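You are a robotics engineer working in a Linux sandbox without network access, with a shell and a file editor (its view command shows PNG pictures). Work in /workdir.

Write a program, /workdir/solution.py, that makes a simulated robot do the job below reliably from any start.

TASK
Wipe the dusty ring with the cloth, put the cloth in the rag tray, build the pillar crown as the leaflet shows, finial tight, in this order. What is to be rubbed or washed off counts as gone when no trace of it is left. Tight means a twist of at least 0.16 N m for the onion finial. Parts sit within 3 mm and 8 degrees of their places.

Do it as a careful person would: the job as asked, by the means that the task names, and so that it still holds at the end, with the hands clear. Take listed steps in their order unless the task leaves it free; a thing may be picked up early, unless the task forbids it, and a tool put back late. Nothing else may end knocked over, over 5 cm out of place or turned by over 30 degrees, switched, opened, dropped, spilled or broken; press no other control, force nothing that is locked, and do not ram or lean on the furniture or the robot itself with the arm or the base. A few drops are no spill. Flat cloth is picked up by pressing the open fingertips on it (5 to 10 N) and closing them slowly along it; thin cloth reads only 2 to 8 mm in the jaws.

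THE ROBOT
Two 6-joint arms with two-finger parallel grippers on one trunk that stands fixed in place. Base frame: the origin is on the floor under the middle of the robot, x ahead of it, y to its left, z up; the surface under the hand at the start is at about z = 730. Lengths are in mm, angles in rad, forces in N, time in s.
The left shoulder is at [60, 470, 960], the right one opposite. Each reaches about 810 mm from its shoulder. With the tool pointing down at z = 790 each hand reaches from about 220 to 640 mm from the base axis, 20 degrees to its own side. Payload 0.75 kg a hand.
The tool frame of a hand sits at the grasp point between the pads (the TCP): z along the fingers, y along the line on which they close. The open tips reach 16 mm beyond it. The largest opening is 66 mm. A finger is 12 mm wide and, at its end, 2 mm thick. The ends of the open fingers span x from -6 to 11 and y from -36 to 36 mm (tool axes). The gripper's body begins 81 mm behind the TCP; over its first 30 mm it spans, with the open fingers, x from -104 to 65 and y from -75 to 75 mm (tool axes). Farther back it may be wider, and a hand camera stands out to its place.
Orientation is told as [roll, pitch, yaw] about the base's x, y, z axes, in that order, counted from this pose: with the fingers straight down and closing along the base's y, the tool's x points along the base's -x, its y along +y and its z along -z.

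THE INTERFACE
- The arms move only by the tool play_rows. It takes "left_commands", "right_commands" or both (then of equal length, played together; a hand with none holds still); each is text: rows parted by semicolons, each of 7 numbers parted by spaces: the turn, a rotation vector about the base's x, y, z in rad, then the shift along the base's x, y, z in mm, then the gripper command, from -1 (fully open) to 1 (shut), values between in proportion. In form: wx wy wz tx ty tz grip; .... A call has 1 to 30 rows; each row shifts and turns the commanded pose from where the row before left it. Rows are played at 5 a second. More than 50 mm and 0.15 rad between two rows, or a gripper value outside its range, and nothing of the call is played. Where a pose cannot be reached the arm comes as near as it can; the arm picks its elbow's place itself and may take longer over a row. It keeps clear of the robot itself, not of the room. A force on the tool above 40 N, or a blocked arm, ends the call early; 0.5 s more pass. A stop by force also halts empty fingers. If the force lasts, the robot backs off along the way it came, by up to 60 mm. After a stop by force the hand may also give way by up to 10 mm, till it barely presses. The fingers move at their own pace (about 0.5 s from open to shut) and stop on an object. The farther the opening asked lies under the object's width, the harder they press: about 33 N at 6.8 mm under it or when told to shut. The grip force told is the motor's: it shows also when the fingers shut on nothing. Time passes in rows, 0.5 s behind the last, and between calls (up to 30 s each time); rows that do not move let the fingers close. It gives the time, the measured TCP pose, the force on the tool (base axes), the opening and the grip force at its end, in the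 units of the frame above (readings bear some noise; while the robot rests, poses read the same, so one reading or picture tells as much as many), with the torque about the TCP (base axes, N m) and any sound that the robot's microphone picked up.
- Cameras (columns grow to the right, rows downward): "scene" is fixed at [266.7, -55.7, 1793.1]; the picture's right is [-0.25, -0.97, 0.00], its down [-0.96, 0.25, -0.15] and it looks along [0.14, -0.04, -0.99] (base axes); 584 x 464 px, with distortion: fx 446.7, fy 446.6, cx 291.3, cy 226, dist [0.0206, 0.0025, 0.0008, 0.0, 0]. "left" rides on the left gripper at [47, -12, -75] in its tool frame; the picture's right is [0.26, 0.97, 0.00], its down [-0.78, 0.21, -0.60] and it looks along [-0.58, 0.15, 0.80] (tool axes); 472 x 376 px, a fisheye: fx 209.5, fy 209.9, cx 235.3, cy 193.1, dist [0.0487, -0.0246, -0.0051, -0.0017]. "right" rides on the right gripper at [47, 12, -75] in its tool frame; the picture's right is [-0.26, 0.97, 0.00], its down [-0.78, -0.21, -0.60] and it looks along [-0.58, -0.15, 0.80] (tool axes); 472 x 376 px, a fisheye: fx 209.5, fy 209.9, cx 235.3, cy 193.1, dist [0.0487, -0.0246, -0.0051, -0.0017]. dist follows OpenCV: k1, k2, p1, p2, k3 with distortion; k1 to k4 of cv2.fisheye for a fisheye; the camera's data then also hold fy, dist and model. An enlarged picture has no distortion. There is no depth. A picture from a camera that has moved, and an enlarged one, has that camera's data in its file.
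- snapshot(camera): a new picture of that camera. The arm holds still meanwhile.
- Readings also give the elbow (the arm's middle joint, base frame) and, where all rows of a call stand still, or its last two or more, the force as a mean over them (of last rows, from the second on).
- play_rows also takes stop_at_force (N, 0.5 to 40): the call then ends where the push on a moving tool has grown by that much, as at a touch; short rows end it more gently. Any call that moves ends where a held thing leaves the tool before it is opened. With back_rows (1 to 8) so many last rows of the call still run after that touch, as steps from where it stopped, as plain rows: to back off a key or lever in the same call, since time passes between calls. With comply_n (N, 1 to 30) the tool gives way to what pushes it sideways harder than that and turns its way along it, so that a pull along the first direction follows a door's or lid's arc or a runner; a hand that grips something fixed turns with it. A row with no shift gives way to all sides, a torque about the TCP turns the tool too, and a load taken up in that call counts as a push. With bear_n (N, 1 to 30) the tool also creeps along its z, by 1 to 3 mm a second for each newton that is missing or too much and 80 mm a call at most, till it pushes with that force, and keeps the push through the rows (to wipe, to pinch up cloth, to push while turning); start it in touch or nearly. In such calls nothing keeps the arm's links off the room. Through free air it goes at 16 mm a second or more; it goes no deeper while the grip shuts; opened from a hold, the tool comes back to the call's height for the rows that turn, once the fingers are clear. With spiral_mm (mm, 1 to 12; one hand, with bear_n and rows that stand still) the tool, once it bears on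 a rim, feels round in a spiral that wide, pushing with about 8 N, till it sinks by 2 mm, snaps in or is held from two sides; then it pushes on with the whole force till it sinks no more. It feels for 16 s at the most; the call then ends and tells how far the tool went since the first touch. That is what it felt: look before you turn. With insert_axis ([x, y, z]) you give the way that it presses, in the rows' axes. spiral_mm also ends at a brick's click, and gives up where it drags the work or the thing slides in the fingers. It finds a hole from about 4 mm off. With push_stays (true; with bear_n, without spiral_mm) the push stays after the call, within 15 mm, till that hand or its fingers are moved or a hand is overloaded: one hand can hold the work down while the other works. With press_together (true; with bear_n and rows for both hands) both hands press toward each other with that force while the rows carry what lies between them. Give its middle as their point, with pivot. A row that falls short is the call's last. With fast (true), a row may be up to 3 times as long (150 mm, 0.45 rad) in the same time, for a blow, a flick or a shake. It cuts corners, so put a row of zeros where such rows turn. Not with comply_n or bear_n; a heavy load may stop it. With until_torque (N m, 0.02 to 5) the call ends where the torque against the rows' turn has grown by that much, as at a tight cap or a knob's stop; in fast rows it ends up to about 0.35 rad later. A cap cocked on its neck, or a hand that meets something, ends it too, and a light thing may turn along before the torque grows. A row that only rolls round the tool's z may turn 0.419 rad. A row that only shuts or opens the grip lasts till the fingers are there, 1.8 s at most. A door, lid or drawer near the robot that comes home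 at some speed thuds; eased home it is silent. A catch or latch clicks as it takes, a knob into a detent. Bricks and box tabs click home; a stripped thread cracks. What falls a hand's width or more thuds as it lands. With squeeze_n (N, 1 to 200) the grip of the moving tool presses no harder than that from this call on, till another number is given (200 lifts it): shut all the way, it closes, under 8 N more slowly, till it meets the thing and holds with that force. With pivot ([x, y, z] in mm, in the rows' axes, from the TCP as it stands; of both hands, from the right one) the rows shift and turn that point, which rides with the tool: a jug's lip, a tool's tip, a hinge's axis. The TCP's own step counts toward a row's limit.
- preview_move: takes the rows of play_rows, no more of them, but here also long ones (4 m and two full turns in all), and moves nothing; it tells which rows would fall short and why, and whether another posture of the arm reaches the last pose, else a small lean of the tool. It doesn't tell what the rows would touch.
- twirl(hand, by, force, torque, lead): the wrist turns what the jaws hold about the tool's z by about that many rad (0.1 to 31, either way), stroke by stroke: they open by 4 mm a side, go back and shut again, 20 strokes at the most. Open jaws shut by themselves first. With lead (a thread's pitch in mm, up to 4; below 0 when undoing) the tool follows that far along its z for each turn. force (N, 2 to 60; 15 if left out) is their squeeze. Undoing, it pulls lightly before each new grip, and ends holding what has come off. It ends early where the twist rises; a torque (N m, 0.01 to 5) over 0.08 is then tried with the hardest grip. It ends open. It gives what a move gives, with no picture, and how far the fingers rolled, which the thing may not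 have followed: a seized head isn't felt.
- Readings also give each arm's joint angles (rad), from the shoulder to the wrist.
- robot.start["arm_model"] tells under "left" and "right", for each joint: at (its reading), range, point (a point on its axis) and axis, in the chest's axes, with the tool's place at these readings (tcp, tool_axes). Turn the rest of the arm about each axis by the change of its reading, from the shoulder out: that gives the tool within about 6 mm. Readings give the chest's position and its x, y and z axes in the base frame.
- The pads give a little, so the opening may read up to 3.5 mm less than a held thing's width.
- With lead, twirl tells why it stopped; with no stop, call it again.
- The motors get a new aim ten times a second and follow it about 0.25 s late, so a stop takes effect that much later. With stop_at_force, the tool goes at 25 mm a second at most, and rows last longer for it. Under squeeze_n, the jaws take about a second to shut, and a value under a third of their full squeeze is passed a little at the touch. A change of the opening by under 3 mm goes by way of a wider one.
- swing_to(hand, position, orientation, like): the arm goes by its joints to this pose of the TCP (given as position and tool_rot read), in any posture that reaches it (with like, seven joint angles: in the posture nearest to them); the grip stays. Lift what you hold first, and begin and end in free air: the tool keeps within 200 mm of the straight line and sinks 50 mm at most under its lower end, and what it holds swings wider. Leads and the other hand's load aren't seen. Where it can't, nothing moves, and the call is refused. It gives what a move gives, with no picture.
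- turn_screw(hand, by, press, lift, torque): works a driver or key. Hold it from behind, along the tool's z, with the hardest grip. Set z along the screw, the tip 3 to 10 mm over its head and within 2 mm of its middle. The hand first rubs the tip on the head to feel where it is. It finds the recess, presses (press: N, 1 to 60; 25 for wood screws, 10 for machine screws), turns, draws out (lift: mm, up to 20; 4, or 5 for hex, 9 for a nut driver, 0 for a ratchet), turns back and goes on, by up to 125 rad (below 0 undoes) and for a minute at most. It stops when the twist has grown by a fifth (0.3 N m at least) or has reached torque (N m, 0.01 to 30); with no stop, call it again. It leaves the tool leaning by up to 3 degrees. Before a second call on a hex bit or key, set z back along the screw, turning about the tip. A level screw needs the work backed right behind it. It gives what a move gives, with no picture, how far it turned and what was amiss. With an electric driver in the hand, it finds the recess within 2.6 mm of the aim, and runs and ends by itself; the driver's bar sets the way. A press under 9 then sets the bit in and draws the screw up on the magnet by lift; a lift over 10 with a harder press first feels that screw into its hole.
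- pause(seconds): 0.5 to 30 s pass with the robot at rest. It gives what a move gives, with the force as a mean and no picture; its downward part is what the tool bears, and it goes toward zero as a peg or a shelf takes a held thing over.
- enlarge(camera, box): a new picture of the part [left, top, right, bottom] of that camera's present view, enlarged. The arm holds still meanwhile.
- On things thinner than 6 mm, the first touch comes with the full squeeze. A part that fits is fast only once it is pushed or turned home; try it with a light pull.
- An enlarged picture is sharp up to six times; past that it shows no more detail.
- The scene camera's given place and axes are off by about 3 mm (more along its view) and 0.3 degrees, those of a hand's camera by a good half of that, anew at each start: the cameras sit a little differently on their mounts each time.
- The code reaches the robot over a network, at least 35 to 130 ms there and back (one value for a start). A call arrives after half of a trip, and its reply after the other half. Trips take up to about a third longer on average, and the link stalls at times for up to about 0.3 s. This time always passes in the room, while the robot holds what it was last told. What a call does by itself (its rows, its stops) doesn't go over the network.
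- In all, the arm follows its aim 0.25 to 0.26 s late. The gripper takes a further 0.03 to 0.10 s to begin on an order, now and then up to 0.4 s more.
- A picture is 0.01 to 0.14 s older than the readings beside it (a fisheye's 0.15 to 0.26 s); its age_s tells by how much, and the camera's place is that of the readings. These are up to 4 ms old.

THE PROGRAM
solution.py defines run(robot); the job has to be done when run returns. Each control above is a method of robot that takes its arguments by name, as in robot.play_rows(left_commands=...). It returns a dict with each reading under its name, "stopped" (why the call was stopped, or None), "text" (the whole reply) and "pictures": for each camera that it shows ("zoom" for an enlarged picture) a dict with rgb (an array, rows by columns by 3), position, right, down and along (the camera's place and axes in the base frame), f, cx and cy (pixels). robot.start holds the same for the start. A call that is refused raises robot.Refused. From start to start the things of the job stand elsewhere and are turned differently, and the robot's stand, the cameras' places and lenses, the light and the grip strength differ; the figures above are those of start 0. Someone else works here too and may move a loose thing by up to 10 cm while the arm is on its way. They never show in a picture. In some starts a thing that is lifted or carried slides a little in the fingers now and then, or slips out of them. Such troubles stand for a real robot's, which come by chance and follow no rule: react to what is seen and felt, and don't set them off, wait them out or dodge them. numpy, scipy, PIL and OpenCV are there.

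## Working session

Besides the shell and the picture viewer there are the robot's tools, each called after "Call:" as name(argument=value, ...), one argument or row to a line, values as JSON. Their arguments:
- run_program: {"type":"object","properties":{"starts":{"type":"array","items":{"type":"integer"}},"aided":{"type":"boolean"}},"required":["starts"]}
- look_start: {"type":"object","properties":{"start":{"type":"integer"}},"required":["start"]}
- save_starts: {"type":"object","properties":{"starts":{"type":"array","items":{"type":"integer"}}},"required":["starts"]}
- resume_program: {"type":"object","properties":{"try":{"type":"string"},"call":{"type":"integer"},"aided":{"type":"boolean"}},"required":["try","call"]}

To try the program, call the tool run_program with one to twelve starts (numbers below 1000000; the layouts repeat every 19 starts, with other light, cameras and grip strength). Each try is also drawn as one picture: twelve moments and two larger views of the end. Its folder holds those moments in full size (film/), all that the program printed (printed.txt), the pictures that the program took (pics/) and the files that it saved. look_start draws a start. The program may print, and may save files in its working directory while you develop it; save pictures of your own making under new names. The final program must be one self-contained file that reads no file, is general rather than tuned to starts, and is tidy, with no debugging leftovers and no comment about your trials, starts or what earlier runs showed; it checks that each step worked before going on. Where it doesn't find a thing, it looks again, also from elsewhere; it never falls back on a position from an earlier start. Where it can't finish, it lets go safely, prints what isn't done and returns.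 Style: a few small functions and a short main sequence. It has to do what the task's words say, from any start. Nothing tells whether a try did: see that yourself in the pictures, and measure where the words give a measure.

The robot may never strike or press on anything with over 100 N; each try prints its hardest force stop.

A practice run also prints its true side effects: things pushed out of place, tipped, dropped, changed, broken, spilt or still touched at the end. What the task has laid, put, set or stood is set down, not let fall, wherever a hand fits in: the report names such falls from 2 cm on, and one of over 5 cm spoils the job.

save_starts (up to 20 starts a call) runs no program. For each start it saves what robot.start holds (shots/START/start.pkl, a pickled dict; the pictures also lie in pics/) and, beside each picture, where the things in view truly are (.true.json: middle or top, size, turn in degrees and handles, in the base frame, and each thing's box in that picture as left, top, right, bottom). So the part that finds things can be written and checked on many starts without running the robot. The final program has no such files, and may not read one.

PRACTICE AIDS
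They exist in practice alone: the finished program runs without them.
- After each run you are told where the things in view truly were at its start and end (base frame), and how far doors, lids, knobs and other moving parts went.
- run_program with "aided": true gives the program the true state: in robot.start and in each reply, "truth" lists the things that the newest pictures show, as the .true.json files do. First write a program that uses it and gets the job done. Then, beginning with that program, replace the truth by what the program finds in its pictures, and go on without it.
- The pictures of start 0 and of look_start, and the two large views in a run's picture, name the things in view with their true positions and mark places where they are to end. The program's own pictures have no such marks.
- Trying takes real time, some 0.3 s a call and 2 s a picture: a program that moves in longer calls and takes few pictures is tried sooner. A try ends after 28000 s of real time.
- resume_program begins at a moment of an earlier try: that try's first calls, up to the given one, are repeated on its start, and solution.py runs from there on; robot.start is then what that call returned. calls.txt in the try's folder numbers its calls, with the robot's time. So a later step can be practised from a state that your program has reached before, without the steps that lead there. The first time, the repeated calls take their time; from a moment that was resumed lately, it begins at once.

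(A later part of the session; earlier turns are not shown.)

Call:
run_program(
  starts=[427,411,402,414,44,4,14,2,13,18],
  aided=true,
)

```text
start 427: the program ran to its end; ended at 1290 s after 573 calls; force stops 0; side effects: crown band1 is still touched; picture: runs/049_start427/film.png
truly, at the start (base frame, mm): cloth middle [552.0, -411.0, 741.0]; dusty ring middle [363.0, 237.0, 754.0], turned 70.0 degrees; rag tray top [366.0, -118.0, 746.0], turned -180.0 degrees; pillar plate middle [569.0, -79.0, 816.0], turned -114.0 degrees; brass band middle [642.0, 217.0, 750.0], turned -159.0 degrees; ribbed globe middle [488.0, 274.0, 764.0], turned -179.0 degrees; brass band middle [532.0, 65.0, 750.0], turned 177.0 degrees; bright ring middle [378.0, 107.0, 754.0], turned -24.0 degrees; onion finial middle [520.0, -221.0, 775.0], turned 159.0 degrees; green job board middle [457.0, 16.0, 736.0], turned -91.0 degrees
truly, at the end (base frame, mm): cloth middle [552.0, -411.0, 741.0]; dusty ring middle [363.0, 236.0, 754.0], turned 70.0 degrees; rag tray top [366.0, -119.0, 746.0], turned -180.0 degrees; pillar plate middle [551.0, 26.0, 816.0], turned -112.0 degrees; brass band middle [551.0, 25.0, 762.0], turned -143.0 degrees; ribbed globe middle [489.0, 273.0, 764.0], turned -179.0 degrees; brass band middle [326.0, 125.0, 1096.0], turned -91.0 degrees; bright ring middle [364.0, 98.0, 754.0], turned -4.0 degrees; onion finial middle [520.0, -221.0, 775.0], turned 159.0 degrees; rag tray middle [366.0, -119.0, 754.0], turned -180.0 degrees; green job board middle [458.0, 15.0, 736.0], turned -91.0 degrees
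TROUBLE no way to move the first band

start 411: the program ran to its end; ended at 678 s after 352 calls; force stops 1, the hardest at 40 N; side effects: crown vase is still touched; picture: runs/049_start411/film.png
truly, at the start (base frame, mm): cloth middle [552.0, -411.0, 741.0]; dusty ring middle [422.0, 60.0, 754.0], turned -108.0 degrees; rag tray top [439.0, -176.0, 746.0], turned -90.0 degrees; pillar plate middle [571.0, 65.0, 816.0], turned 62.0 degrees; brass band middle [317.0, 102.0, 750.0], turned -39.0 degrees; ribbed globe middle [324.0, 13.0, 764.0], turned 136.0 degrees; brass band middle [562.0, 246.0, 750.0], turned 57.0 degrees; bright ring middle [487.0, 204.0, 754.0], turned 13.0 degrees; onion finial middle [606.0, -174.0, 775.0], turned 38.0 degrees; rag tray middle [439.0, -176.0, 754.0], turned -90.0 degrees; green job board middle [465.0, 19.0, 736.0], turned -90.0 degrees
truly, at the end (base frame, mm): cloth middle [552.0, -411.0, 741.0]; dusty ring middle [423.0, 60.0, 754.0], turned -108.0 degrees; rag tray top [439.0, -176.0, 746.0], turned -90.0 degrees; pillar plate middle [597.0, 45.0, 816.0], turned 62.0 degrees; brass band middle [316.0, 144.0, 750.0], turned -79.0 degrees; ribbed globe middle [601.0, 45.0, 924.0], turned -141.0 degrees; brass band middle [562.0, 246.0, 750.0], turned 57.0 degrees; bright ring middle [488.0, 204.0, 754.0], turned 13.0 degrees; onion finial middle [606.0, -174.0, 775.0], turned 38.0 degrees; green job board middle [465.0, 19.0, 736.0], turned -90.0 degrees; leaflet middle [812.0, -22.0, 863.0], turned -86.0 degrees; rag tray middle [439.0, -176.0, 754.0], turned -90.0 degrees
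TROUBLE no way to move the globe

start 402: the program ran to its end; ended at 865 s after 415 calls; force stops 0; side effects: none; picture: runs/049_start402/film.png
truly, at the start (base frame, mm): cloth middle [552.0, -411.0, 741.0]; dusty ring middle [417.0, -51.0, 754.0], turned -76.0 degrees; rag tray top [383.0, -180.0, 746.0], turned -90.0 degrees; pillar plate middle [598.0, -131.0, 816.0], turned 94.0 degrees; brass band middle [313.0, 121.0, 750.0], turned 9.0 degrees; ribbed globe middle [578.0, 172.0, 764.0], turned -170.0 degrees; brass band middle [446.0, 130.0, 750.0], turned 90.0 degrees; bright ring middle [625.0, 90.0, 754.0], turned 78.0 degrees; onion finial middle [532.0, -245.0, 775.0], turned -16.0 degrees; rag tray middle [383.0, -180.0, 754.0], turned -90.0 degrees
truly, at the end (base frame, mm): cloth middle [552.0, -411.0, 741.0]; dusty ring middle [313.0, -14.0, 754.0], turned 148.0 degrees; rag tray top [383.0, -180.0, 746.0], turned -90.0 degrees; pillar plate middle [511.0, 30.0, 816.0], turned 93.0 degrees; brass band middle [314.0, 121.0, 750.0], turned 9.0 degrees; ribbed globe middle [514.0, 185.0, 764.0], turned 75.0 degrees; brass band middle [414.0, 211.0, 750.0], turned -107.0 degrees; bright ring middle [625.0, 90.0, 754.0], turned 78.0 degrees; onion finial middle [532.0, -245.0, 775.0], turned -17.0 degrees; green job board middle [463.0, 10.0, 736.0], turned -90.0 degrees; rag tray middle [383.0, -180.0, 754.0], turned -90.0 degrees

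start 414: the program ran to its end; ended at 268 s after 121 calls; force stops 1, the hardest at 40 N; side effects: crown plate is still touched; crown band1 is still touched; picture: runs/049_start414/film.png
truly, at the start (base frame, mm): cloth middle [552.0, -311.0, 741.0]; dusty ring middle [392.0, 95.0, 754.0], turned 81.0 degrees; rag tray top [383.0, -80.0, 746.0], turned -90.0 degrees; pillar plate middle [580.0, 73.0, 816.0], turned -154.0 degrees; brass band middle [300.0, 145.0, 750.0], turned 117.0 degrees; ribbed globe middle [576.0, 292.0, 764.0], turned -103.0 degrees; brass band middle [477.0, 200.0, 750.0], turned -23.0 degrees; bright ring middle [339.0, 273.0, 754.0], turned 116.0 degrees; onion finial middle [597.0, -187.0, 771.0], turned -48.0 degrees; green job board middle [463.0, 110.0, 736.0], turned -90.0 degrees; rag tray middle [383.0, -80.0, 754.0], turned -90.0 degrees
truly, at the end (base frame, mm): cloth middle [552.0, -311.0, 741.0]; dusty ring middle [392.0, 95.0, 754.0], turned 81.0 degrees; rag tray top [383.0, -80.0, 746.0], turned -90.0 degrees; pillar plate middle [570.0, 83.0, 816.0], turned -154.0 degrees; brass band middle [300.0, 145.0, 750.0], turned 117.0 degrees; ribbed globe middle [576.0, 292.0, 764.0], turned -103.0 degrees; brass band middle [575.0, 76.0, 884.0], turned -59.0 degrees; bright ring middle [339.0, 273.0, 754.0], turned 116.0 degrees; onion finial middle [598.0, -188.0, 771.0], turned -48.0 degrees; green job board middle [463.0, 110.0, 736.0], turned -90.0 degrees; leaflet middle [775.0, 132.0, 863.0], turned -90.0 degrees; rag tray middle [383.0, -80.0, 754.0], turned -90.0 degrees
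TROUBLE stopped in row 7 (left hand): the force on the tool passed its limit at 40 N (the readings are from after the stop); the commanded pose is now the measured one

start 44: the program ran to its end; ended at 666 s after 327 calls; force stops 4, the hardest at 40 N; side effects: crown vase is still touched; picture: runs/049_start44/film.png
truly, at the start (base frame, mm): cloth middle [552.0, -311.0, 741.0]; dusty ring middle [462.0, 187.0, 754.0], turned -167.0 degrees; rag tray top [376.0, -89.0, 746.0], turned -90.0 degrees; pillar plate middle [570.0, 52.0, 816.0], turned -36.0 degrees; brass band middle [323.0, 294.0, 750.0], turned -84.0 degrees; ribbed globe middle [611.0, 271.0, 764.0], turned 51.0 degrees; brass band middle [559.0, 190.0, 750.0], turned -160.0 degrees; bright ring middle [371.0, 48.0, 754.0], turned 78.0 degrees; onion finial middle [588.0, -121.0, 775.0], turned -70.0 degrees; rag tray middle [376.0, -89.0, 754.0], turned -90.0 degrees; green job board middle [457.0, 101.0, 736.0], turned -90.0 degrees
truly, at the end (base frame, mm): cloth middle [552.0, -311.0, 741.0]; dusty ring middle [462.0, 186.0, 754.0], turned -167.0 degrees; rag tray top [377.0, -89.0, 746.0], turned -90.0 degrees; pillar plate middle [606.0, 5.0, 816.0], turned -38.0 degrees; brass band middle [357.0, 200.0, 750.0], turned -109.0 degrees; ribbed globe middle [269.0, 646.0, 1034.0], turned 64.0 degrees; brass band middle [559.0, 190.0, 750.0], turned -160.0 degrees; bright ring middle [371.0, 48.0, 754.0], turned 78.0 degrees; onion finial middle [589.0, -121.0, 775.0], turned -71.0 degrees
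TROUBLE no way to move the globe

start 4: the program ran to its end; ended at 736 s after 360 calls; force stops 2, the hardest at 40 N; side effects: none; picture: runs/049_start4/film.png
truly, at the start (base frame, mm): cloth middle [502.0, -311.0, 741.0]; dusty ring middle [431.0, 264.0, 754.0], turned -17.0 degrees; rag tray top [333.0, -80.0, 746.0], turned -90.0 degrees; pillar plate middle [503.0, 80.0, 816.0], turned -90.0 degrees; brass band middle [400.0, 136.0, 750.0], turned 57.0 degrees; ribbed globe middle [327.0, 145.0, 764.0], turned -154.0 degrees; brass band middle [561.0, 302.0, 750.0], turned 165.0 degrees; bright ring middle [347.0, 318.0, 754.0], turned -165.0 degrees; onion finial middle [563.0, -113.0, 775.0], turned -12.0 degrees; rag tray middle [333.0, -80.0, 754.0], turned -90.0 degrees; green job board middle [413.0, 110.0, 736.0], turned -90.0 degrees
truly, at the end (base frame, mm): cloth middle [502.0, -311.0, 741.0]; dusty ring middle [466.0, 284.0, 754.0], turned -169.0 degrees; rag tray top [333.0, -80.0, 746.0], turned -90.0 degrees; pillar plate middle [524.0, 52.0, 816.0], turned -96.0 degrees; brass band middle [566.0, 233.0, 750.0], turned -128.0 degrees; ribbed globe middle [389.0, 114.0, 764.0], turned -180.0 degrees; brass band middle [561.0, 301.0, 750.0], turned 165.0 degrees; bright ring middle [347.0, 318.0, 754.0], turned -165.0 degrees; onion finial middle [563.0, -114.0, 775.0], turned -12.0 degrees; green job board middle [413.0, 109.0, 736.0], turned -90.0 degrees; leaflet middle [766.0, 132.0, 863.0], turned -92.0 degrees; rag tray middle [333.0, -80.0, 754.0], turned -90.0 degrees

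start 14: the program ran to its end; ended at 658 s after 326 calls; force stops 0; side effects: none; picture: runs/049_start14/film.png
truly, at the start (base frame, mm): cloth middle [502.0, -261.0, 741.0]; dusty ring middle [470.0, 262.0, 754.0], turned 160.0 degrees; rag tray top [333.0, -30.0, 746.0], turned -90.0 degrees; pillar plate middle [473.0, 144.0, 816.0], turned 83.0 degrees; brass band middle [333.0, 110.0, 750.0], turned -20.0 degrees; ribbed globe middle [447.0, 425.0, 764.0], turned 32.0 degrees; brass band middle [342.0, 305.0, 750.0], turned -70.0 degrees; bright ring middle [549.0, 397.0, 754.0], turned 154.0 degrees; onion finial middle [592.0, 229.0, 775.0], turned -90.0 degrees; rag tray middle [333.0, -30.0, 754.0], turned -90.0 degrees; green job board middle [413.0, 160.0, 736.0], turned -90.0 degrees
truly, at the end (base frame, mm): cloth middle [502.0, -261.0, 741.0]; dusty ring middle [313.0, 313.0, 754.0], turned -130.0 degrees; rag tray top [333.0, -30.0, 746.0], turned -90.0 degrees; pillar plate middle [485.0, 137.0, 816.0], turned 84.0 degrees; brass band middle [333.0, 110.0, 750.0], turned -20.0 degrees; ribbed globe middle [411.0, 334.0, 764.0], turned 18.0 degrees; brass band middle [287.0, 187.0, 750.0], turned -71.0 degrees; bright ring middle [549.0, 397.0, 754.0], turned 154.0 degrees; onion finial middle [592.0, 229.0, 775.0], turned -90.0 degrees; green job board middle [413.0, 160.0, 736.0], turned -90.0 degrees; rag tray middle [333.0, -30.0, 754.0], turned -90.0 degrees

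start 2: the program ran to its end; ended at 824 s after 353 calls; force stops 2, the hardest at 40 N; side effects: crown vase is still touched; picture: runs/049_start2/film.png
truly, at the start (base frame, mm): cloth middle [502.0, -261.0, 741.0]; dusty ring middle [395.0, 283.0, 754.0], turned 12.0 degrees; rag tray top [333.0, -30.0, 746.0], turned -90.0 degrees; pillar plate middle [525.0, 112.0, 816.0], turned 100.0 degrees; brass band middle [383.0, 99.0, 750.0], turned 84.0 degrees; ribbed globe middle [345.0, 380.0, 764.0], turned 90.0 degrees; brass band middle [484.0, 214.0, 750.0], turned -87.0 degrees; bright ring middle [448.0, 449.0, 751.0], turned 141.0 degrees; onion finial middle [481.0, -30.0, 775.0], turned 111.0 degrees; rag tray middle [333.0, -30.0, 754.0], turned -90.0 degrees; green job board middle [413.0, 160.0, 736.0], turned -90.0 degrees
truly, at the end (base frame, mm): cloth middle [502.0, -261.0, 741.0]; dusty ring middle [395.0, 283.0, 754.0], turned 12.0 degrees; rag tray top [333.0, -30.0, 746.0], turned -90.0 degrees; pillar plate middle [549.0, 94.0, 816.0], turned 96.0 degrees; brass band middle [541.0, 387.0, 750.0], turned -76.0 degrees; ribbed globe middle [385.0, 166.0, 1085.0], turned -58.0 degrees; brass band middle [484.0, 214.0, 750.0], turned -87.0 degrees; bright ring middle [448.0, 450.0, 751.0], turned 141.0 degrees; onion finial middle [481.0, -30.0, 775.0], turned 111.0 degrees; green job board middle [413.0, 160.0, 736.0], turned -90.0 degrees; rag tray middle [333.0, -30.0, 754.0], turned -90.0 degrees
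TROUBLE no way to move the globe

start 13: the program ran to its end; ended at 235 s after 116 calls; force stops 2, the hardest at 40 N; side effects: crown plate is still touched; picture: runs/049_start13/film.png
truly, at the start (base frame, mm): cloth middle [552.0, -311.0, 741.0]; dusty ring middle [439.0, 101.0, 754.0], turned -68.0 degrees; rag tray top [390.0, -51.0, 746.0], turned 5.0 degrees; pillar plate middle [596.0, 143.0, 816.0], turned 88.0 degrees; brass band middle [466.0, 236.0, 750.0], turned 60.0 degrees; ribbed globe middle [627.0, 321.0, 764.0], turned -75.0 degrees; brass band middle [388.0, 343.0, 750.0], turned -2.0 degrees; bright ring middle [315.0, 256.0, 754.0], turned -137.0 degrees; onion finial middle [616.0, -111.0, 775.0], turned 71.0 degrees; rag tray middle [390.0, -51.0, 754.0], turned 5.0 degrees; green job board middle [461.0, 117.0, 736.0], turned -91.0 degrees
truly, at the end (base frame, mm): cloth middle [552.0, -311.0, 741.0]; dusty ring middle [439.0, 101.0, 754.0], turned -68.0 degrees; rag tray top [390.0, -51.0, 746.0], turned 5.0 degrees; pillar plate middle [598.0, 146.0, 816.0], turned 88.0 degrees; brass band middle [467.0, 236.0, 750.0], turned 60.0 degrees; ribbed globe middle [627.0, 321.0, 764.0], turned -75.0 degrees; brass band middle [598.0, 141.0, 879.0], turned 101.0 degrees; bright ring middle [315.0, 256.0, 754.0], turned -137.0 degrees; onion finial middle [616.0, -111.0, 775.0], turned 71.0 degrees; green job board middle [461.0, 117.0, 736.0], turned -91.0 degrees; leaflet middle [824.0, 98.0, 863.0], turned -77.0 degrees; rag tray middle [390.0, -51.0, 754.0], turned 5.0 degrees
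TROUBLE stopped in row 4 (left hand): the force on the tool passed its limit at 40 N (the readings are from after the stop); the commanded pose is now the measured one

start 18: the program ran to its end; ended at 724 s after 364 calls; force stops 1, the hardest at 40 N; side effects: none; picture: runs/049_start18/film.png
truly, at the start (base frame, mm): cloth middle [552.0, -311.0, 741.0]; dusty ring middle [369.0, 313.0, 754.0], turned 153.0 degrees; rag tray top [383.0, -80.0, 746.0], turned -90.0 degrees; pillar plate middle [569.0, 166.0, 816.0], turned -73.0 degrees; brass band middle [450.0, 39.0, 750.0], turned -1.0 degrees; ribbed globe middle [607.0, 302.0, 764.0], turned -179.0 degrees; brass band middle [447.0, 331.0, 750.0], turned 31.0 degrees; bright ring middle [551.0, 37.0, 754.0], turned 67.0 degrees; onion finial middle [555.0, -69.0, 775.0], turned 83.0 degrees; rag tray middle [383.0, -80.0, 754.0], turned -90.0 degrees; green job board middle [463.0, 110.0, 736.0], turned -90.0 degrees
truly, at the end (base frame, mm): cloth middle [552.0, -311.0, 741.0]; dusty ring middle [542.0, 333.0, 754.0], turned 0.0 degrees; rag tray top [383.0, -80.0, 746.0], turned -90.0 degrees; pillar plate middle [606.0, 144.0, 816.0], turned -76.0 degrees; brass band middle [337.0, 88.0, 750.0], turned -49.0 degrees; ribbed globe middle [442.0, 238.0, 769.0], turned -27.0 degrees; brass band middle [448.0, 331.0, 750.0], turned 31.0 degrees; bright ring middle [551.0, 37.0, 754.0], turned 67.0 degrees; onion finial middle [555.0, -69.0, 775.0], turned 83.0 degrees; green job board middle [464.0, 110.0, 736.0], turned -90.0 degrees; leaflet middle [815.0, 162.0, 863.0], turned -90.0 degrees
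```

```bash
cd /workdir && ls runs | tail -5 && grep -h "TRIAL\|FELT\|PUSHED\|BOUND\|RESULT\|FAILED" runs/049_*/log.txt | cut -c1-200 | head -150
```

```text
049_start402
049_start411
049_start414
049_start427
049_start44
  60   130 TRIAL first band 9 180 hard ['ease', 'twist', 'plain']
  67   148 FELT True h 118.3 lean(tool) [ 5.3 -2.4 -5.2] E [ 1.1  4.8  2.3  0.1 -0.4  0.1] w 34.7 true [(909.0, 1)] [0]
  70   153 PUSHED lag 0 h 33.3 lean(tool) [ 4.8 -2.6 -4.8] E [ 0.5  4.  -0.9  0.1 -0.3  0.1] w 34.7 true [(784.0, 7)] [0]
  77   166 RESULT first band 9 180 hard felt True lag 0 down (0, '') up (0, '')
  81   167 TRIAL first band 5 0 hard ['plain', 'ease', 'twist']
  89   187 FELT True h 127.9 lean(tool) [-4.3 -3.8  5.2] E [ 0.9  5.   2.1 -0.  -0.4 -0.1] w 34.9 true [(916.0, 6)] [0]
  92   192 PUSHED lag 22 h 79.3 lean(tool) [-3.7 -6.   4.6] E [-0.8  6.1  2.1 -0.6 -0.5 -0.7] w 23.0 true [(879.0, 32)] [0]
  95   196 BOUND h 76.2 lean(tool) [-1.  -0.5  1.2] E [-0.2 -0.3 -0.9  0.1 -0.2  0. ] w 21.3 true [(881.0, 30)] [0]
  99   203 BOUND h 75.5 lean(tool) [-0.6 -0.8  0.7] E [-0.4 -0.9 -1.7 -0.  -0.3 -0.1] w 21.2 true [(883.0, 40)] [0]
 107   216 BOUND h 51.6 lean(tool) [ 0.5  1.4 -0.6] E [ 0.6 -2.1  1.5  0.2 -0.3  0.2] w 21.0 true [(879.0, 32)] [0]
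 110   224 FAILED stopped in row 6 (left hand): the force on the tool passed its limit at 40 N (the readings are from after the stop); the commanded pose is now the measured one
  61   140 TRIAL first band 3 180 hard ['ease', 'plain', 'twist']
  66   151 FELT True h 115.3 lean(tool) [ 2.4 -0.  -2.4] E [-0.4  2.3  1.8 -0.1 -0.5  0. ] w 35.4 true [(908.0, 1)] [0]
  69   156 PUSHED lag -0 h 16.2 lean(tool) [ 2.6 -0.2 -2.6] E [-0.4  2.6 -0.6 -0.1 -0.4 -0. ] w 35.4 true [(766.0, 4)] [0]
  76   170 RESULT first band 3 180 hard felt True lag -0 down (0, '') up (0, '')
  80   172 TRIAL first band 5 0 hard ['plain', 'twist', 'ease']
  84   181 FELT True h 122.1 lean(tool) [-3.9  0.2  3.9] E [-0.4  2.5  1.8 -0.1 -0.4  0. ] w 35.4 true [(915.0, 1)] [0]
  87   186 PUSHED lag -1 h 22.7 lean(tool) [-3.8  0.1  3.8] E [-0.2  2.3 -1.5 -0.1 -0.4 -0. ] w 35.4 true [(772.0, 5)] [0]
  94   199 RESULT first band 5 0 hard felt True lag -1 down (0, '') up (0, '')
  98   201 TRIAL first band 7 270 soft ['ease', 'twist', 'plain']
 102   210 FELT True h 121.5 lean(tool) [ 0.4 -7.6 -0.3] E [-0.2  2.9  2.1 -0.2 -0.5  0. ] w 35.4 true [(912.0, 0)] [0]
 111   227 RESULT first band 7 270 soft felt True lag 0 down (0, '') up (0, '')
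 115   228 TRIAL first band 3 90 soft ['twist', 'ease', 'plain']
 122   254 FELT True h 13.5 lean(tool) [ 0.6  2.6 -0.6] E [ 0.2  2.7  0.7 -0.1 -0.3  0. ] w 35.4 true [(910.0, 0)] [0]
 129   267 RESULT first band 3 90 soft felt True lag 0 down (0, '') up (0, '')
 133   269 TRIAL first band 7 0 soft ['plain', 'ease', 'twist']
 137   279 FELT True h 122.9 lean(tool) [-5.2 -0.3  5.2] E [-0.2  3.1  1.8 -0.  -0.5  0. ] w 35.4 true [(916.0, 1)] [0]
 146   296 RESULT first band 7 0 soft felt True lag 0 down (0, '') up (0, '')
 150   297 TRIAL first band 7 270 soft ['plain', 'twist', 'ease']
 154   307 FELT True h 121.6 lean(tool) [ 0.2 -6.9 -0.1] E [-0.2  2.9  1.9 -0.2 -0.5  0. ] w 35.4 true [(914.0, 1)] [0]
 163   324 RESULT first band 7 270 soft felt True lag 0 down (0, '') up (0, '')
 167   326 TRIAL first band 9 90 soft ['twist', 'ease', 'plain']
 171   336 FELT True h 126.0 lean(tool) [-0.6  8.8  0.5] E [-0.4  3.   1.7  0.  -0.5  0.1] w 35.4 true [(915.0, 0)] [0]
 180   353 RESULT first band 9 90 soft felt True lag 0 down (0, '') up (0, '')
 202   403 TRIAL globe 9 270 soft ['plain', 'twist', 'ease']
 208   424 FELT True h 110.7 lean(tool) [-0.5 -9.7  0.6] E [ 0.7  3.9  2.1  0.2 -0.5 -0.1] w 51.9 true [(923.0, 0)] [0]
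 216   440 RESULT globe 9 270 soft felt True lag 0 down (0, '') up (0, '')
 220   441 TRIAL globe 9 180 hard ['twist', 'plain', 'ease']
 224   456 FELT True h 125.5 lean(tool) [ 6.7 -0.3 -6.8] E [ 0.4  3.6  2.   0.2 -0.6 -0. ] w 52.2 true [(929.0, 1)] [0]
 227   462 PUSHED lag 9 h 63.3 lean(tool) [ 5.2 -1.2 -5.2] E [ 0.3  5.7  3.  -0.  -0.1  0.4] w 52.7 true [(830.0, 2)] [0]
 233   473 RESULT globe 9 180 hard felt True lag 9 down (0, '') up (0, '')
 237   475 TRIAL globe 7 180 soft ['twist', 'plain', 'ease']
 244   497 FELT True h 106.7 lean(tool) [ 1.6 -1.6 -1.5] E [ 1.3  4.7  2.2  0.1 -0.5  0.2] w 51.9 true [(932.0, 2)] [0]
 252   512 RESULT globe 7 180 soft felt True lag 0 down (0, '') up (0, '')
 256   513 TRIAL globe 5 270 hard ['twist', 'plain', 'ease']
 260   523 FELT True h 119.7 lean(tool) [ 0.2 -5.4 -0. ] E [ 0.3  3.3  2.   0.3 -0.4 -0.1] w 51.9 true [(932.0, 2)] [0]
 263   528 PUSHED lag -4 h 17.6 lean(tool) [ 0.3 -5.1 -0.2] E [-0.3  2.1 -1.6  0.2 -0.4  0. ] w 51.9 true [(780.0, 2)] [0]
 270   542 RESULT globe 5 270 hard felt True lag -4 down (0, '') up (0, '')
 292   586 TRIAL dusty ring 9 270 soft ['ease', 'plain', 'twist']
 296   596 FELT True h 88.7 lean(tool) [ 0.3 -9.1 -0.3] E [-0.8  2.4 -0.3 -0.2 -0.4 -0. ] w 59.0 true [(916.0, 0)] [0]
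 303   610 RESULT dusty ring 9 270 soft felt True lag 0 down (0, '') up (0, '')
 307   611 TRIAL dusty ring 9 90 soft ['ease', 'plain', 'twist']
 311   622 FELT True h 95.9 lean(tool) [ 0.1  8.9 -0.1] E [-0.1  2.5  1.8 -0.2 -0.4 -0. ] w 59.0 true [(919.0, 1)] [0]
 319   637 RESULT dusty ring 9 90 soft felt True lag 0 down (0, '') up (0, '')
  61   132 TRIAL first band 3 270 hard ['ease', 'plain', 'twist']
  66   142 FELT True h 117.4 lean(tool) [ 0.1 -2.9 -0.1] E [-0.6  2.5  1.8 -0.1 -0.4 -0.1] w 34.7 true [(908.0, 0)] [0]
  69   148 PUSHED lag -1 h 19.3 lean(tool) [ 0.3 -3.1 -0.3] E [-0.5  2.4 -0.7 -0.1 -0.4 -0. ] w 34.7 true [(769.0, 3)] [0]
  76   160 RESULT first band 3 270 hard felt True lag -1 down (0, '') up (0, '')
  80   161 TRIAL first band 7 90 hard ['twist', 'ease', 'plain']
  84   171 FELT True h 120.7 lean(tool) [-0.2  7.   0.2] E [-0.3  3.   2.  -0.1 -0.5 -0. ] w 34.7 true [(914.0, 0)] [0]
  87   176 PUSHED lag 1 h 36.1 lean(tool) [ 0.1  6.5 -0.1] E [-1.   3.9  2.2 -0.  -0.4 -0. ] w 34.7 true [(786.0, 7)] [0]
  93   188 RESULT first band 7 90 hard felt True lag 1 down (0, '') up (0, '')
  97   189 TRIAL first band 5 90 soft ['ease', 'twist', 'plain']
 103   213 FELT True h 22.9 lean(tool) [ 2.2  1.6 -2.1] E [ 1.2  2.6  1.   0.  -0.4  0. ] w 34.7 true [(911.0, 0)] [0]
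 110   225 RESULT first band 5 90 soft felt True lag 0 down (0, '') up (0, '')
 114   227 TRIAL first band 5 270 soft ['twist', 'ease', 'plain']
 118   236 FELT True h 117.2 lean(tool) [-0.  -5.3  0. ] E [-0.2  2.5  1.8 -0.1 -0.4 -0. ] w 34.7 true [(915.0, 1)] [0]
 126   252 RESULT first band 5 270 soft felt True lag 0 down (0, '') up (0, '')
 130   253 TRIAL first band 7 180 soft ['ease', 'twist', 'plain']
 135   264 FELT True h 120.7 lean(tool) [ 5.2 -0.6 -5.3] E [-0.   2.6  2.  -0.  -0.4  0. ] w 34.7 true [(913.0, 0)] [0]
 144   281 RESULT first band 7 180 soft felt True lag 0 down (0, '') up (0, '')
 148   282 TRIAL first band 3 90 hard ['twist', 'plain', 'ease']
 152   292 FELT True h 115.1 lean(tool) [-0.1  2.8  0.1] E [ 0.1  2.4  1.6 -0.1 -0.4 -0.1] w 34.7 true [(916.0, 0)] [0]
 155   297 PUSHED lag -2 h 15.7 lean(tool) [-0.2  2.7  0.2] E [-0.1  2.5  1.1 -0.1 -0.4 -0.1] w 34.7 true [(765.0, 3)] [0]
 162   310 RESULT first band 3 90 hard felt True lag -2 down (0, '') up (0, '')
 166   312 TRIAL first band 9 90 hard ['plain', 'ease', 'twist']
 170   322 FELT True h 123.3 lean(tool) [ 0.   8.8 -0. ] E [-0.3  3.4  2.2 -0.1 -0.5  0. ] w 34.7 true [(914.0, 0)] [0]
 173   327 PUSHED lag 4 h 48.4 lean(tool) [ 0.4  8.1 -0.4] E [-0.6  4.7  2.6  0.  -0.4  0. ] w 34.7 true [(798.0, 7)] [0]
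 179   338 RESULT first band 9 90 hard felt True lag 4 down (0, '') up (0, '')
 201   389 TRIAL globe 7 180 hard ['twist', 'ease', 'plain']
 205   399 FELT True h 122.6 lean(tool) [ 5.  -0.1 -5. ] E [-0.   2.3  1.9 -0.1 -0.4 -0.1] w 52.5 true [(923.0, 0)] [0]
 208   404 PUSHED lag 8 h 57.4 lean(tool) [ 5.  -1.  -4.9] E [-0.4  4.9  2.6  0.3 -0.8  0.4] w 52.5 true [(823.0, 2)] [0]
 214   416 RESULT globe 7 180 hard felt True lag 8 down (0, '') up (0, '')
 218   418 TRIAL globe 5 270 soft ['twist', 'plain', 'ease']
 222   427 FELT True h 119.1 lean(tool) [ 0.1 -5.5  0.1] E [-0.1  2.2  1.6 -0.1 -0.4 -0. ] w 52.0 true [(927.0, 2)] [0]
 231   443 RESULT globe 5 270 soft felt True lag 0 down (0, '') up (0, '')
 235   450 TRIAL globe 9 90 soft ['plain', 'twist', 'ease']
 239   464 FELT True h 121.9 lean(tool) [-0.4  8.6 -0.1] E [ 0.   2.9  1.9  0.1 -0.5 -0.1] w 52.0 true [(926.0, 0)] [0]
 248   481 RESULT globe 9 90 soft felt True lag 0 down (0, '') up (0, '')
 252   482 TRIAL globe 9 90 soft ['twist', 'plain', 'ease']
 257   510 FELT True h 127.6 lean(tool) [-1.1  8.5  0.6] E [ 3.9  6.9  4.4  0.2 -0.4  0.1] w 52.0 true [(930.0, 1)] [0]
 261   514 BOUND h 129.8 lean(tool) [ 0.5 19.5 -1. ] E [-0.8 -1.6 -1.5 -0.2  0.5 -0.1] w 52.0 true [(891.0, 20)] [0]
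 265   524 BOUND h 130.2 lean(tool) [ 0.2 23.   0.6] E [ 0.1 -0.1 -0.9 -0.1 -0.1 -0.1] w 52.0 true [(892.0, 23)] [0]
 270   535 BOUND h 125.0 lean(tool) [ 0.2 10.5  0.1] E [ 1.  -0.2 -2.  -0.2 -0.6 -0.1] w 52.0 true [(888.0, 11)] [0]
 281   549 BOUND h 66.7 lean(tool) [0.1 0.3 0.5] E [ 0.1 -1.1  0.4  0.1 -0.  -0. ] w 52.0 true [(831.0, 0)] [0]
 285   554 BOUND h 62.7 lean(tool) [0.2 0.4 1.1] E [ 0.6  0.5 -2.6 -0.2 -0.4 -0.2] w 52.0 true [(827.0, 1)] [0]
 290   558 BOUND h 62.7 lean(tool) [-0.   1.5 -0.1] E [ 0.4 -1.2 -1.1 -0.2 -0.3 -0.1] w 52.0 true [(827.0, 0)] [0]
 299   573 RESULT globe 9 90 soft felt True lag 0 down None up (0, '')
 321   620 TRIAL dusty ring 7 270 hard ['ease', 'plain', 'twist']
 327   643 FELT True h 11.0 lean(tool) [ 0.4 -9.1 -0.4] E [ 0.2  4.8 -0.2  0.   0.2  0.2] w 58.5 true [(915.0, 1)] [0]
 331   648 PUSHED lag 70 h 11.5 lean(tool) [  1.2 -12.7  -1.3] E [-0.8  4.2 -0.1 -0.1  0.2  0.1] w 58.5 true [(767.0, 1)] [0]
 338   662 RESULT dusty ring 7 270 hard felt True lag 70 down (0, '') up (0, '')
 342   664 TRIAL dusty ring 9 90 soft ['plain', 'ease', 'twist']
 349   686 FELT True h 86.5 lean(tool) [ 1.7  5.2 -1.9] E [-1.3  2.8  1.  -0.1 -0.5 -0.1] w 58.5 true [(919.0, 4)] [0]
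 356   700 RESULT dusty ring 9 90 soft felt True lag 0 down (0, '') up (0, '')
  59   129 TRIAL first band 9 270 soft ['twist', 'ease', 'plain']
  63   139 FELT True h 124.3 lean(tool) [ 0.1 -9.5 -0.1] E [-0.4  2.9  2.  -0.2 -0.4 -0.1] w 34.9 true [(911.0, 0)] [0]
  72   156 RESULT first band 9 270 soft felt True lag 0 down (0, '') up (0, '')
  76   157 TRIAL first band 3 180 soft ['plain', 'ease', 'twist']
  81   167 FELT True h 123.2 lean(tool) [ 2.5 -0.4 -2.2] E [ 0.3  2.6  2.2 -0.1 -0.4 -0.1] w 34.9 true [(915.0, 1)] [0]
  90   184 RESULT first band 3 180 soft felt True lag 0 down (0, '') up (0, '')
  94   185 TRIAL first band 7 270 soft ['twist', 'ease', 'plain']
  98   195 FELT True h 123.4 lean(tool) [-0.1 -7.4  0. ] E [-0.3  2.6  2.1 -0.1 -0.4 -0.1] w 34.9 true [(914.0, 0)] [0]
 107   212 RESULT first band 7 270 soft felt True lag 0 down (0, '') up (0, '')
 111   213 TRIAL first band 7 0 soft ['twist', 'ease', 'plain']
 118   232 FELT True h 105.7 lean(tool) [-2.6 -2.3  2.3] E [-1.   4.   1.7 -0.2 -0.4 -0.1] w 34.9 true [(914.0, 0)] [0]
 126   246 RESULT first band 7 0 soft felt True lag 0 down (0, '') up (0, '')
 130   248 TRIAL first band 5 270 hard ['plain', 'ease', 'twist']
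 137   270 FELT True h 13.7 lean(tool) [-0.  -5.9  0.2] E [ 0.1  2.9  0.2 -0.1 -0.4 -0.1] w 34.9 true [(915.0, 3)] [0]
 141   276 PUSHED lag 68 h 11.9 lean(tool) [ 1.1 -9.6 -0.8] E [-0.5  4.1  0.1 -0.   0.1  0.2] w 34.9 true [(762.0, 1)] [0]
 148   289 RESULT first band 5 270 hard felt True lag 68 down (0, '') up (0, '')
 152   296 TRIAL first band 3 0 hard ['twist', 'plain', 'ease']
 157   307 FELT True h 112.3 lean(tool) [-2.   0.1  2.3] E [-0.1  2.5  1.9  0.1 -0.4  0.1] w 34.9 true [(911.0, 5)] [0]
 160   312 PUSHED lag -2 h 13.0 lean(tool) [-1.8 -0.   2.1] E [ 0.   2.4 -1.5  0.1 -0.3  0. ] w 34.9 true [(763.0, 3)] [0]
 167   326 RESULT first band 3 0 hard felt True lag -2 down (0, '') up (0, '')
 171   327 TRIAL first band 9 270 soft ['ease', 'plain', 'twist']
 175   338 FELT True h 123.1 lean(tool) [-0.2 -9.4  0.5] E [ 0.6  3.1  2.   0.2 -0.4  0.1] w 34.9 true [(916.0, 0)] [0]
 184   355 RESULT first band 9 270 soft felt True lag 0 down (0, '') up (0, '')
 206   406 TRIAL globe 7 270 hard ['twist', 'plain', 'ease']
 212   427 FELT True h 12.3 lean(tool) [-0.  -8.5  0. ] E [ 0.1  2.6  0.6 -0.1 -0.1 -0. ] w 52.6 true [(925.0, 1)] [0]
 216   432 PUSHED lag 58 h 1.3 lean(tool) [  0.6 -12.5  -0.5] E [-0.6  4.  -0.5  0.1  0.1  0.2] w 50.2 true [(777.0, 1)] [0]
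 224   448 RESULT globe 7 270 hard felt True lag 58 down (0, '') up (0, '')
 228   450 TRIAL globe 7 90 soft ['plain', 'ease', 'twist']
 234   484 FELT True h 125.2 lean(tool) [ 2.6  4.  -2.3] E [-0.2  7.3  4.  -0.1 -0.5 -0.1] w 49.6 true [(937.0, 1)] [0]
 238   487 BOUND h 129.9 lean(tool) [-0.9 22.1  0. ] E [ 1.2 -1.6 -1.4  0.2  0.3  0.1] w 49.6 true [(891.0, 23)] [0]
 243   499 BOUND h 126.3 lean(tool) [-0.7 14.1 -0.6] E [-0.5 -0.  -1.3  0.1 -0.2  0.1] w 48.8 true [(889.0, 14)] [0]
 255   522 RESULT globe 7 90 soft felt True lag 0 down (2, 'ease') up (0, '')
 337   767 FAILED no way to move the globe
  60   133 TRIAL first band 7 270 soft ['twist', 'ease', 'plain']
  66   154 FELT True h 13.6 lean(tool) [ 0.3 -8.6 -0.3] E [ 0.   3.2  0.2 -0.  -0.2 -0. ] w 35.1 true [(907.0, 0)] [0]
  73   168 RESULT first band 7 270 soft felt True lag 0 down (0, '') up (0, '')
  77   170 TRIAL first band 9 270 hard ['ease', 'twist', 'plain']
  81   180 FELT True h 125.5 lean(tool) [ 0.6 -9.4 -0.6] E [-1.   3.6  0.9 -0.2 -0.6 -0. ] w 34.9 true [(912.0, 4)] [0]
  84   186 PUSHED lag 2 h 41.7 lean(tool) [ 0.8 -9.8 -0.8] E [-0.9  3.8 -1.1 -0.2 -0.5 -0. ] w 34.8 true [(791.0, 5)] [0]
  90   198 RESULT first band 9 270 hard felt True lag 2 down (0, '') up (0, '')
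  94   199 TRIAL first band 5 270 hard ['ease', 'plain', 'twist']
 100   223 FELT True h 12.0 lean(tool) [ 0.1 -5.8 -0. ] E [ 0.9  3.4 -0.4 -0.1  0.1  0. ] w 34.8 true [(913.0, 4)] [0]
 104   228 PUSHED lag 70 h 12.2 lean(tool) [ 1.1 -8.9 -1.2] E [-0.8  4.3  0.5  0.   0.1  0.2] w 34.8 true [(763.0, 2)] [0]
 111   242 RESULT first band 5 270 hard felt True lag 70 down (0, '') up (0, '')
 114   244 FAILED the first band has shifted in the fingers
```

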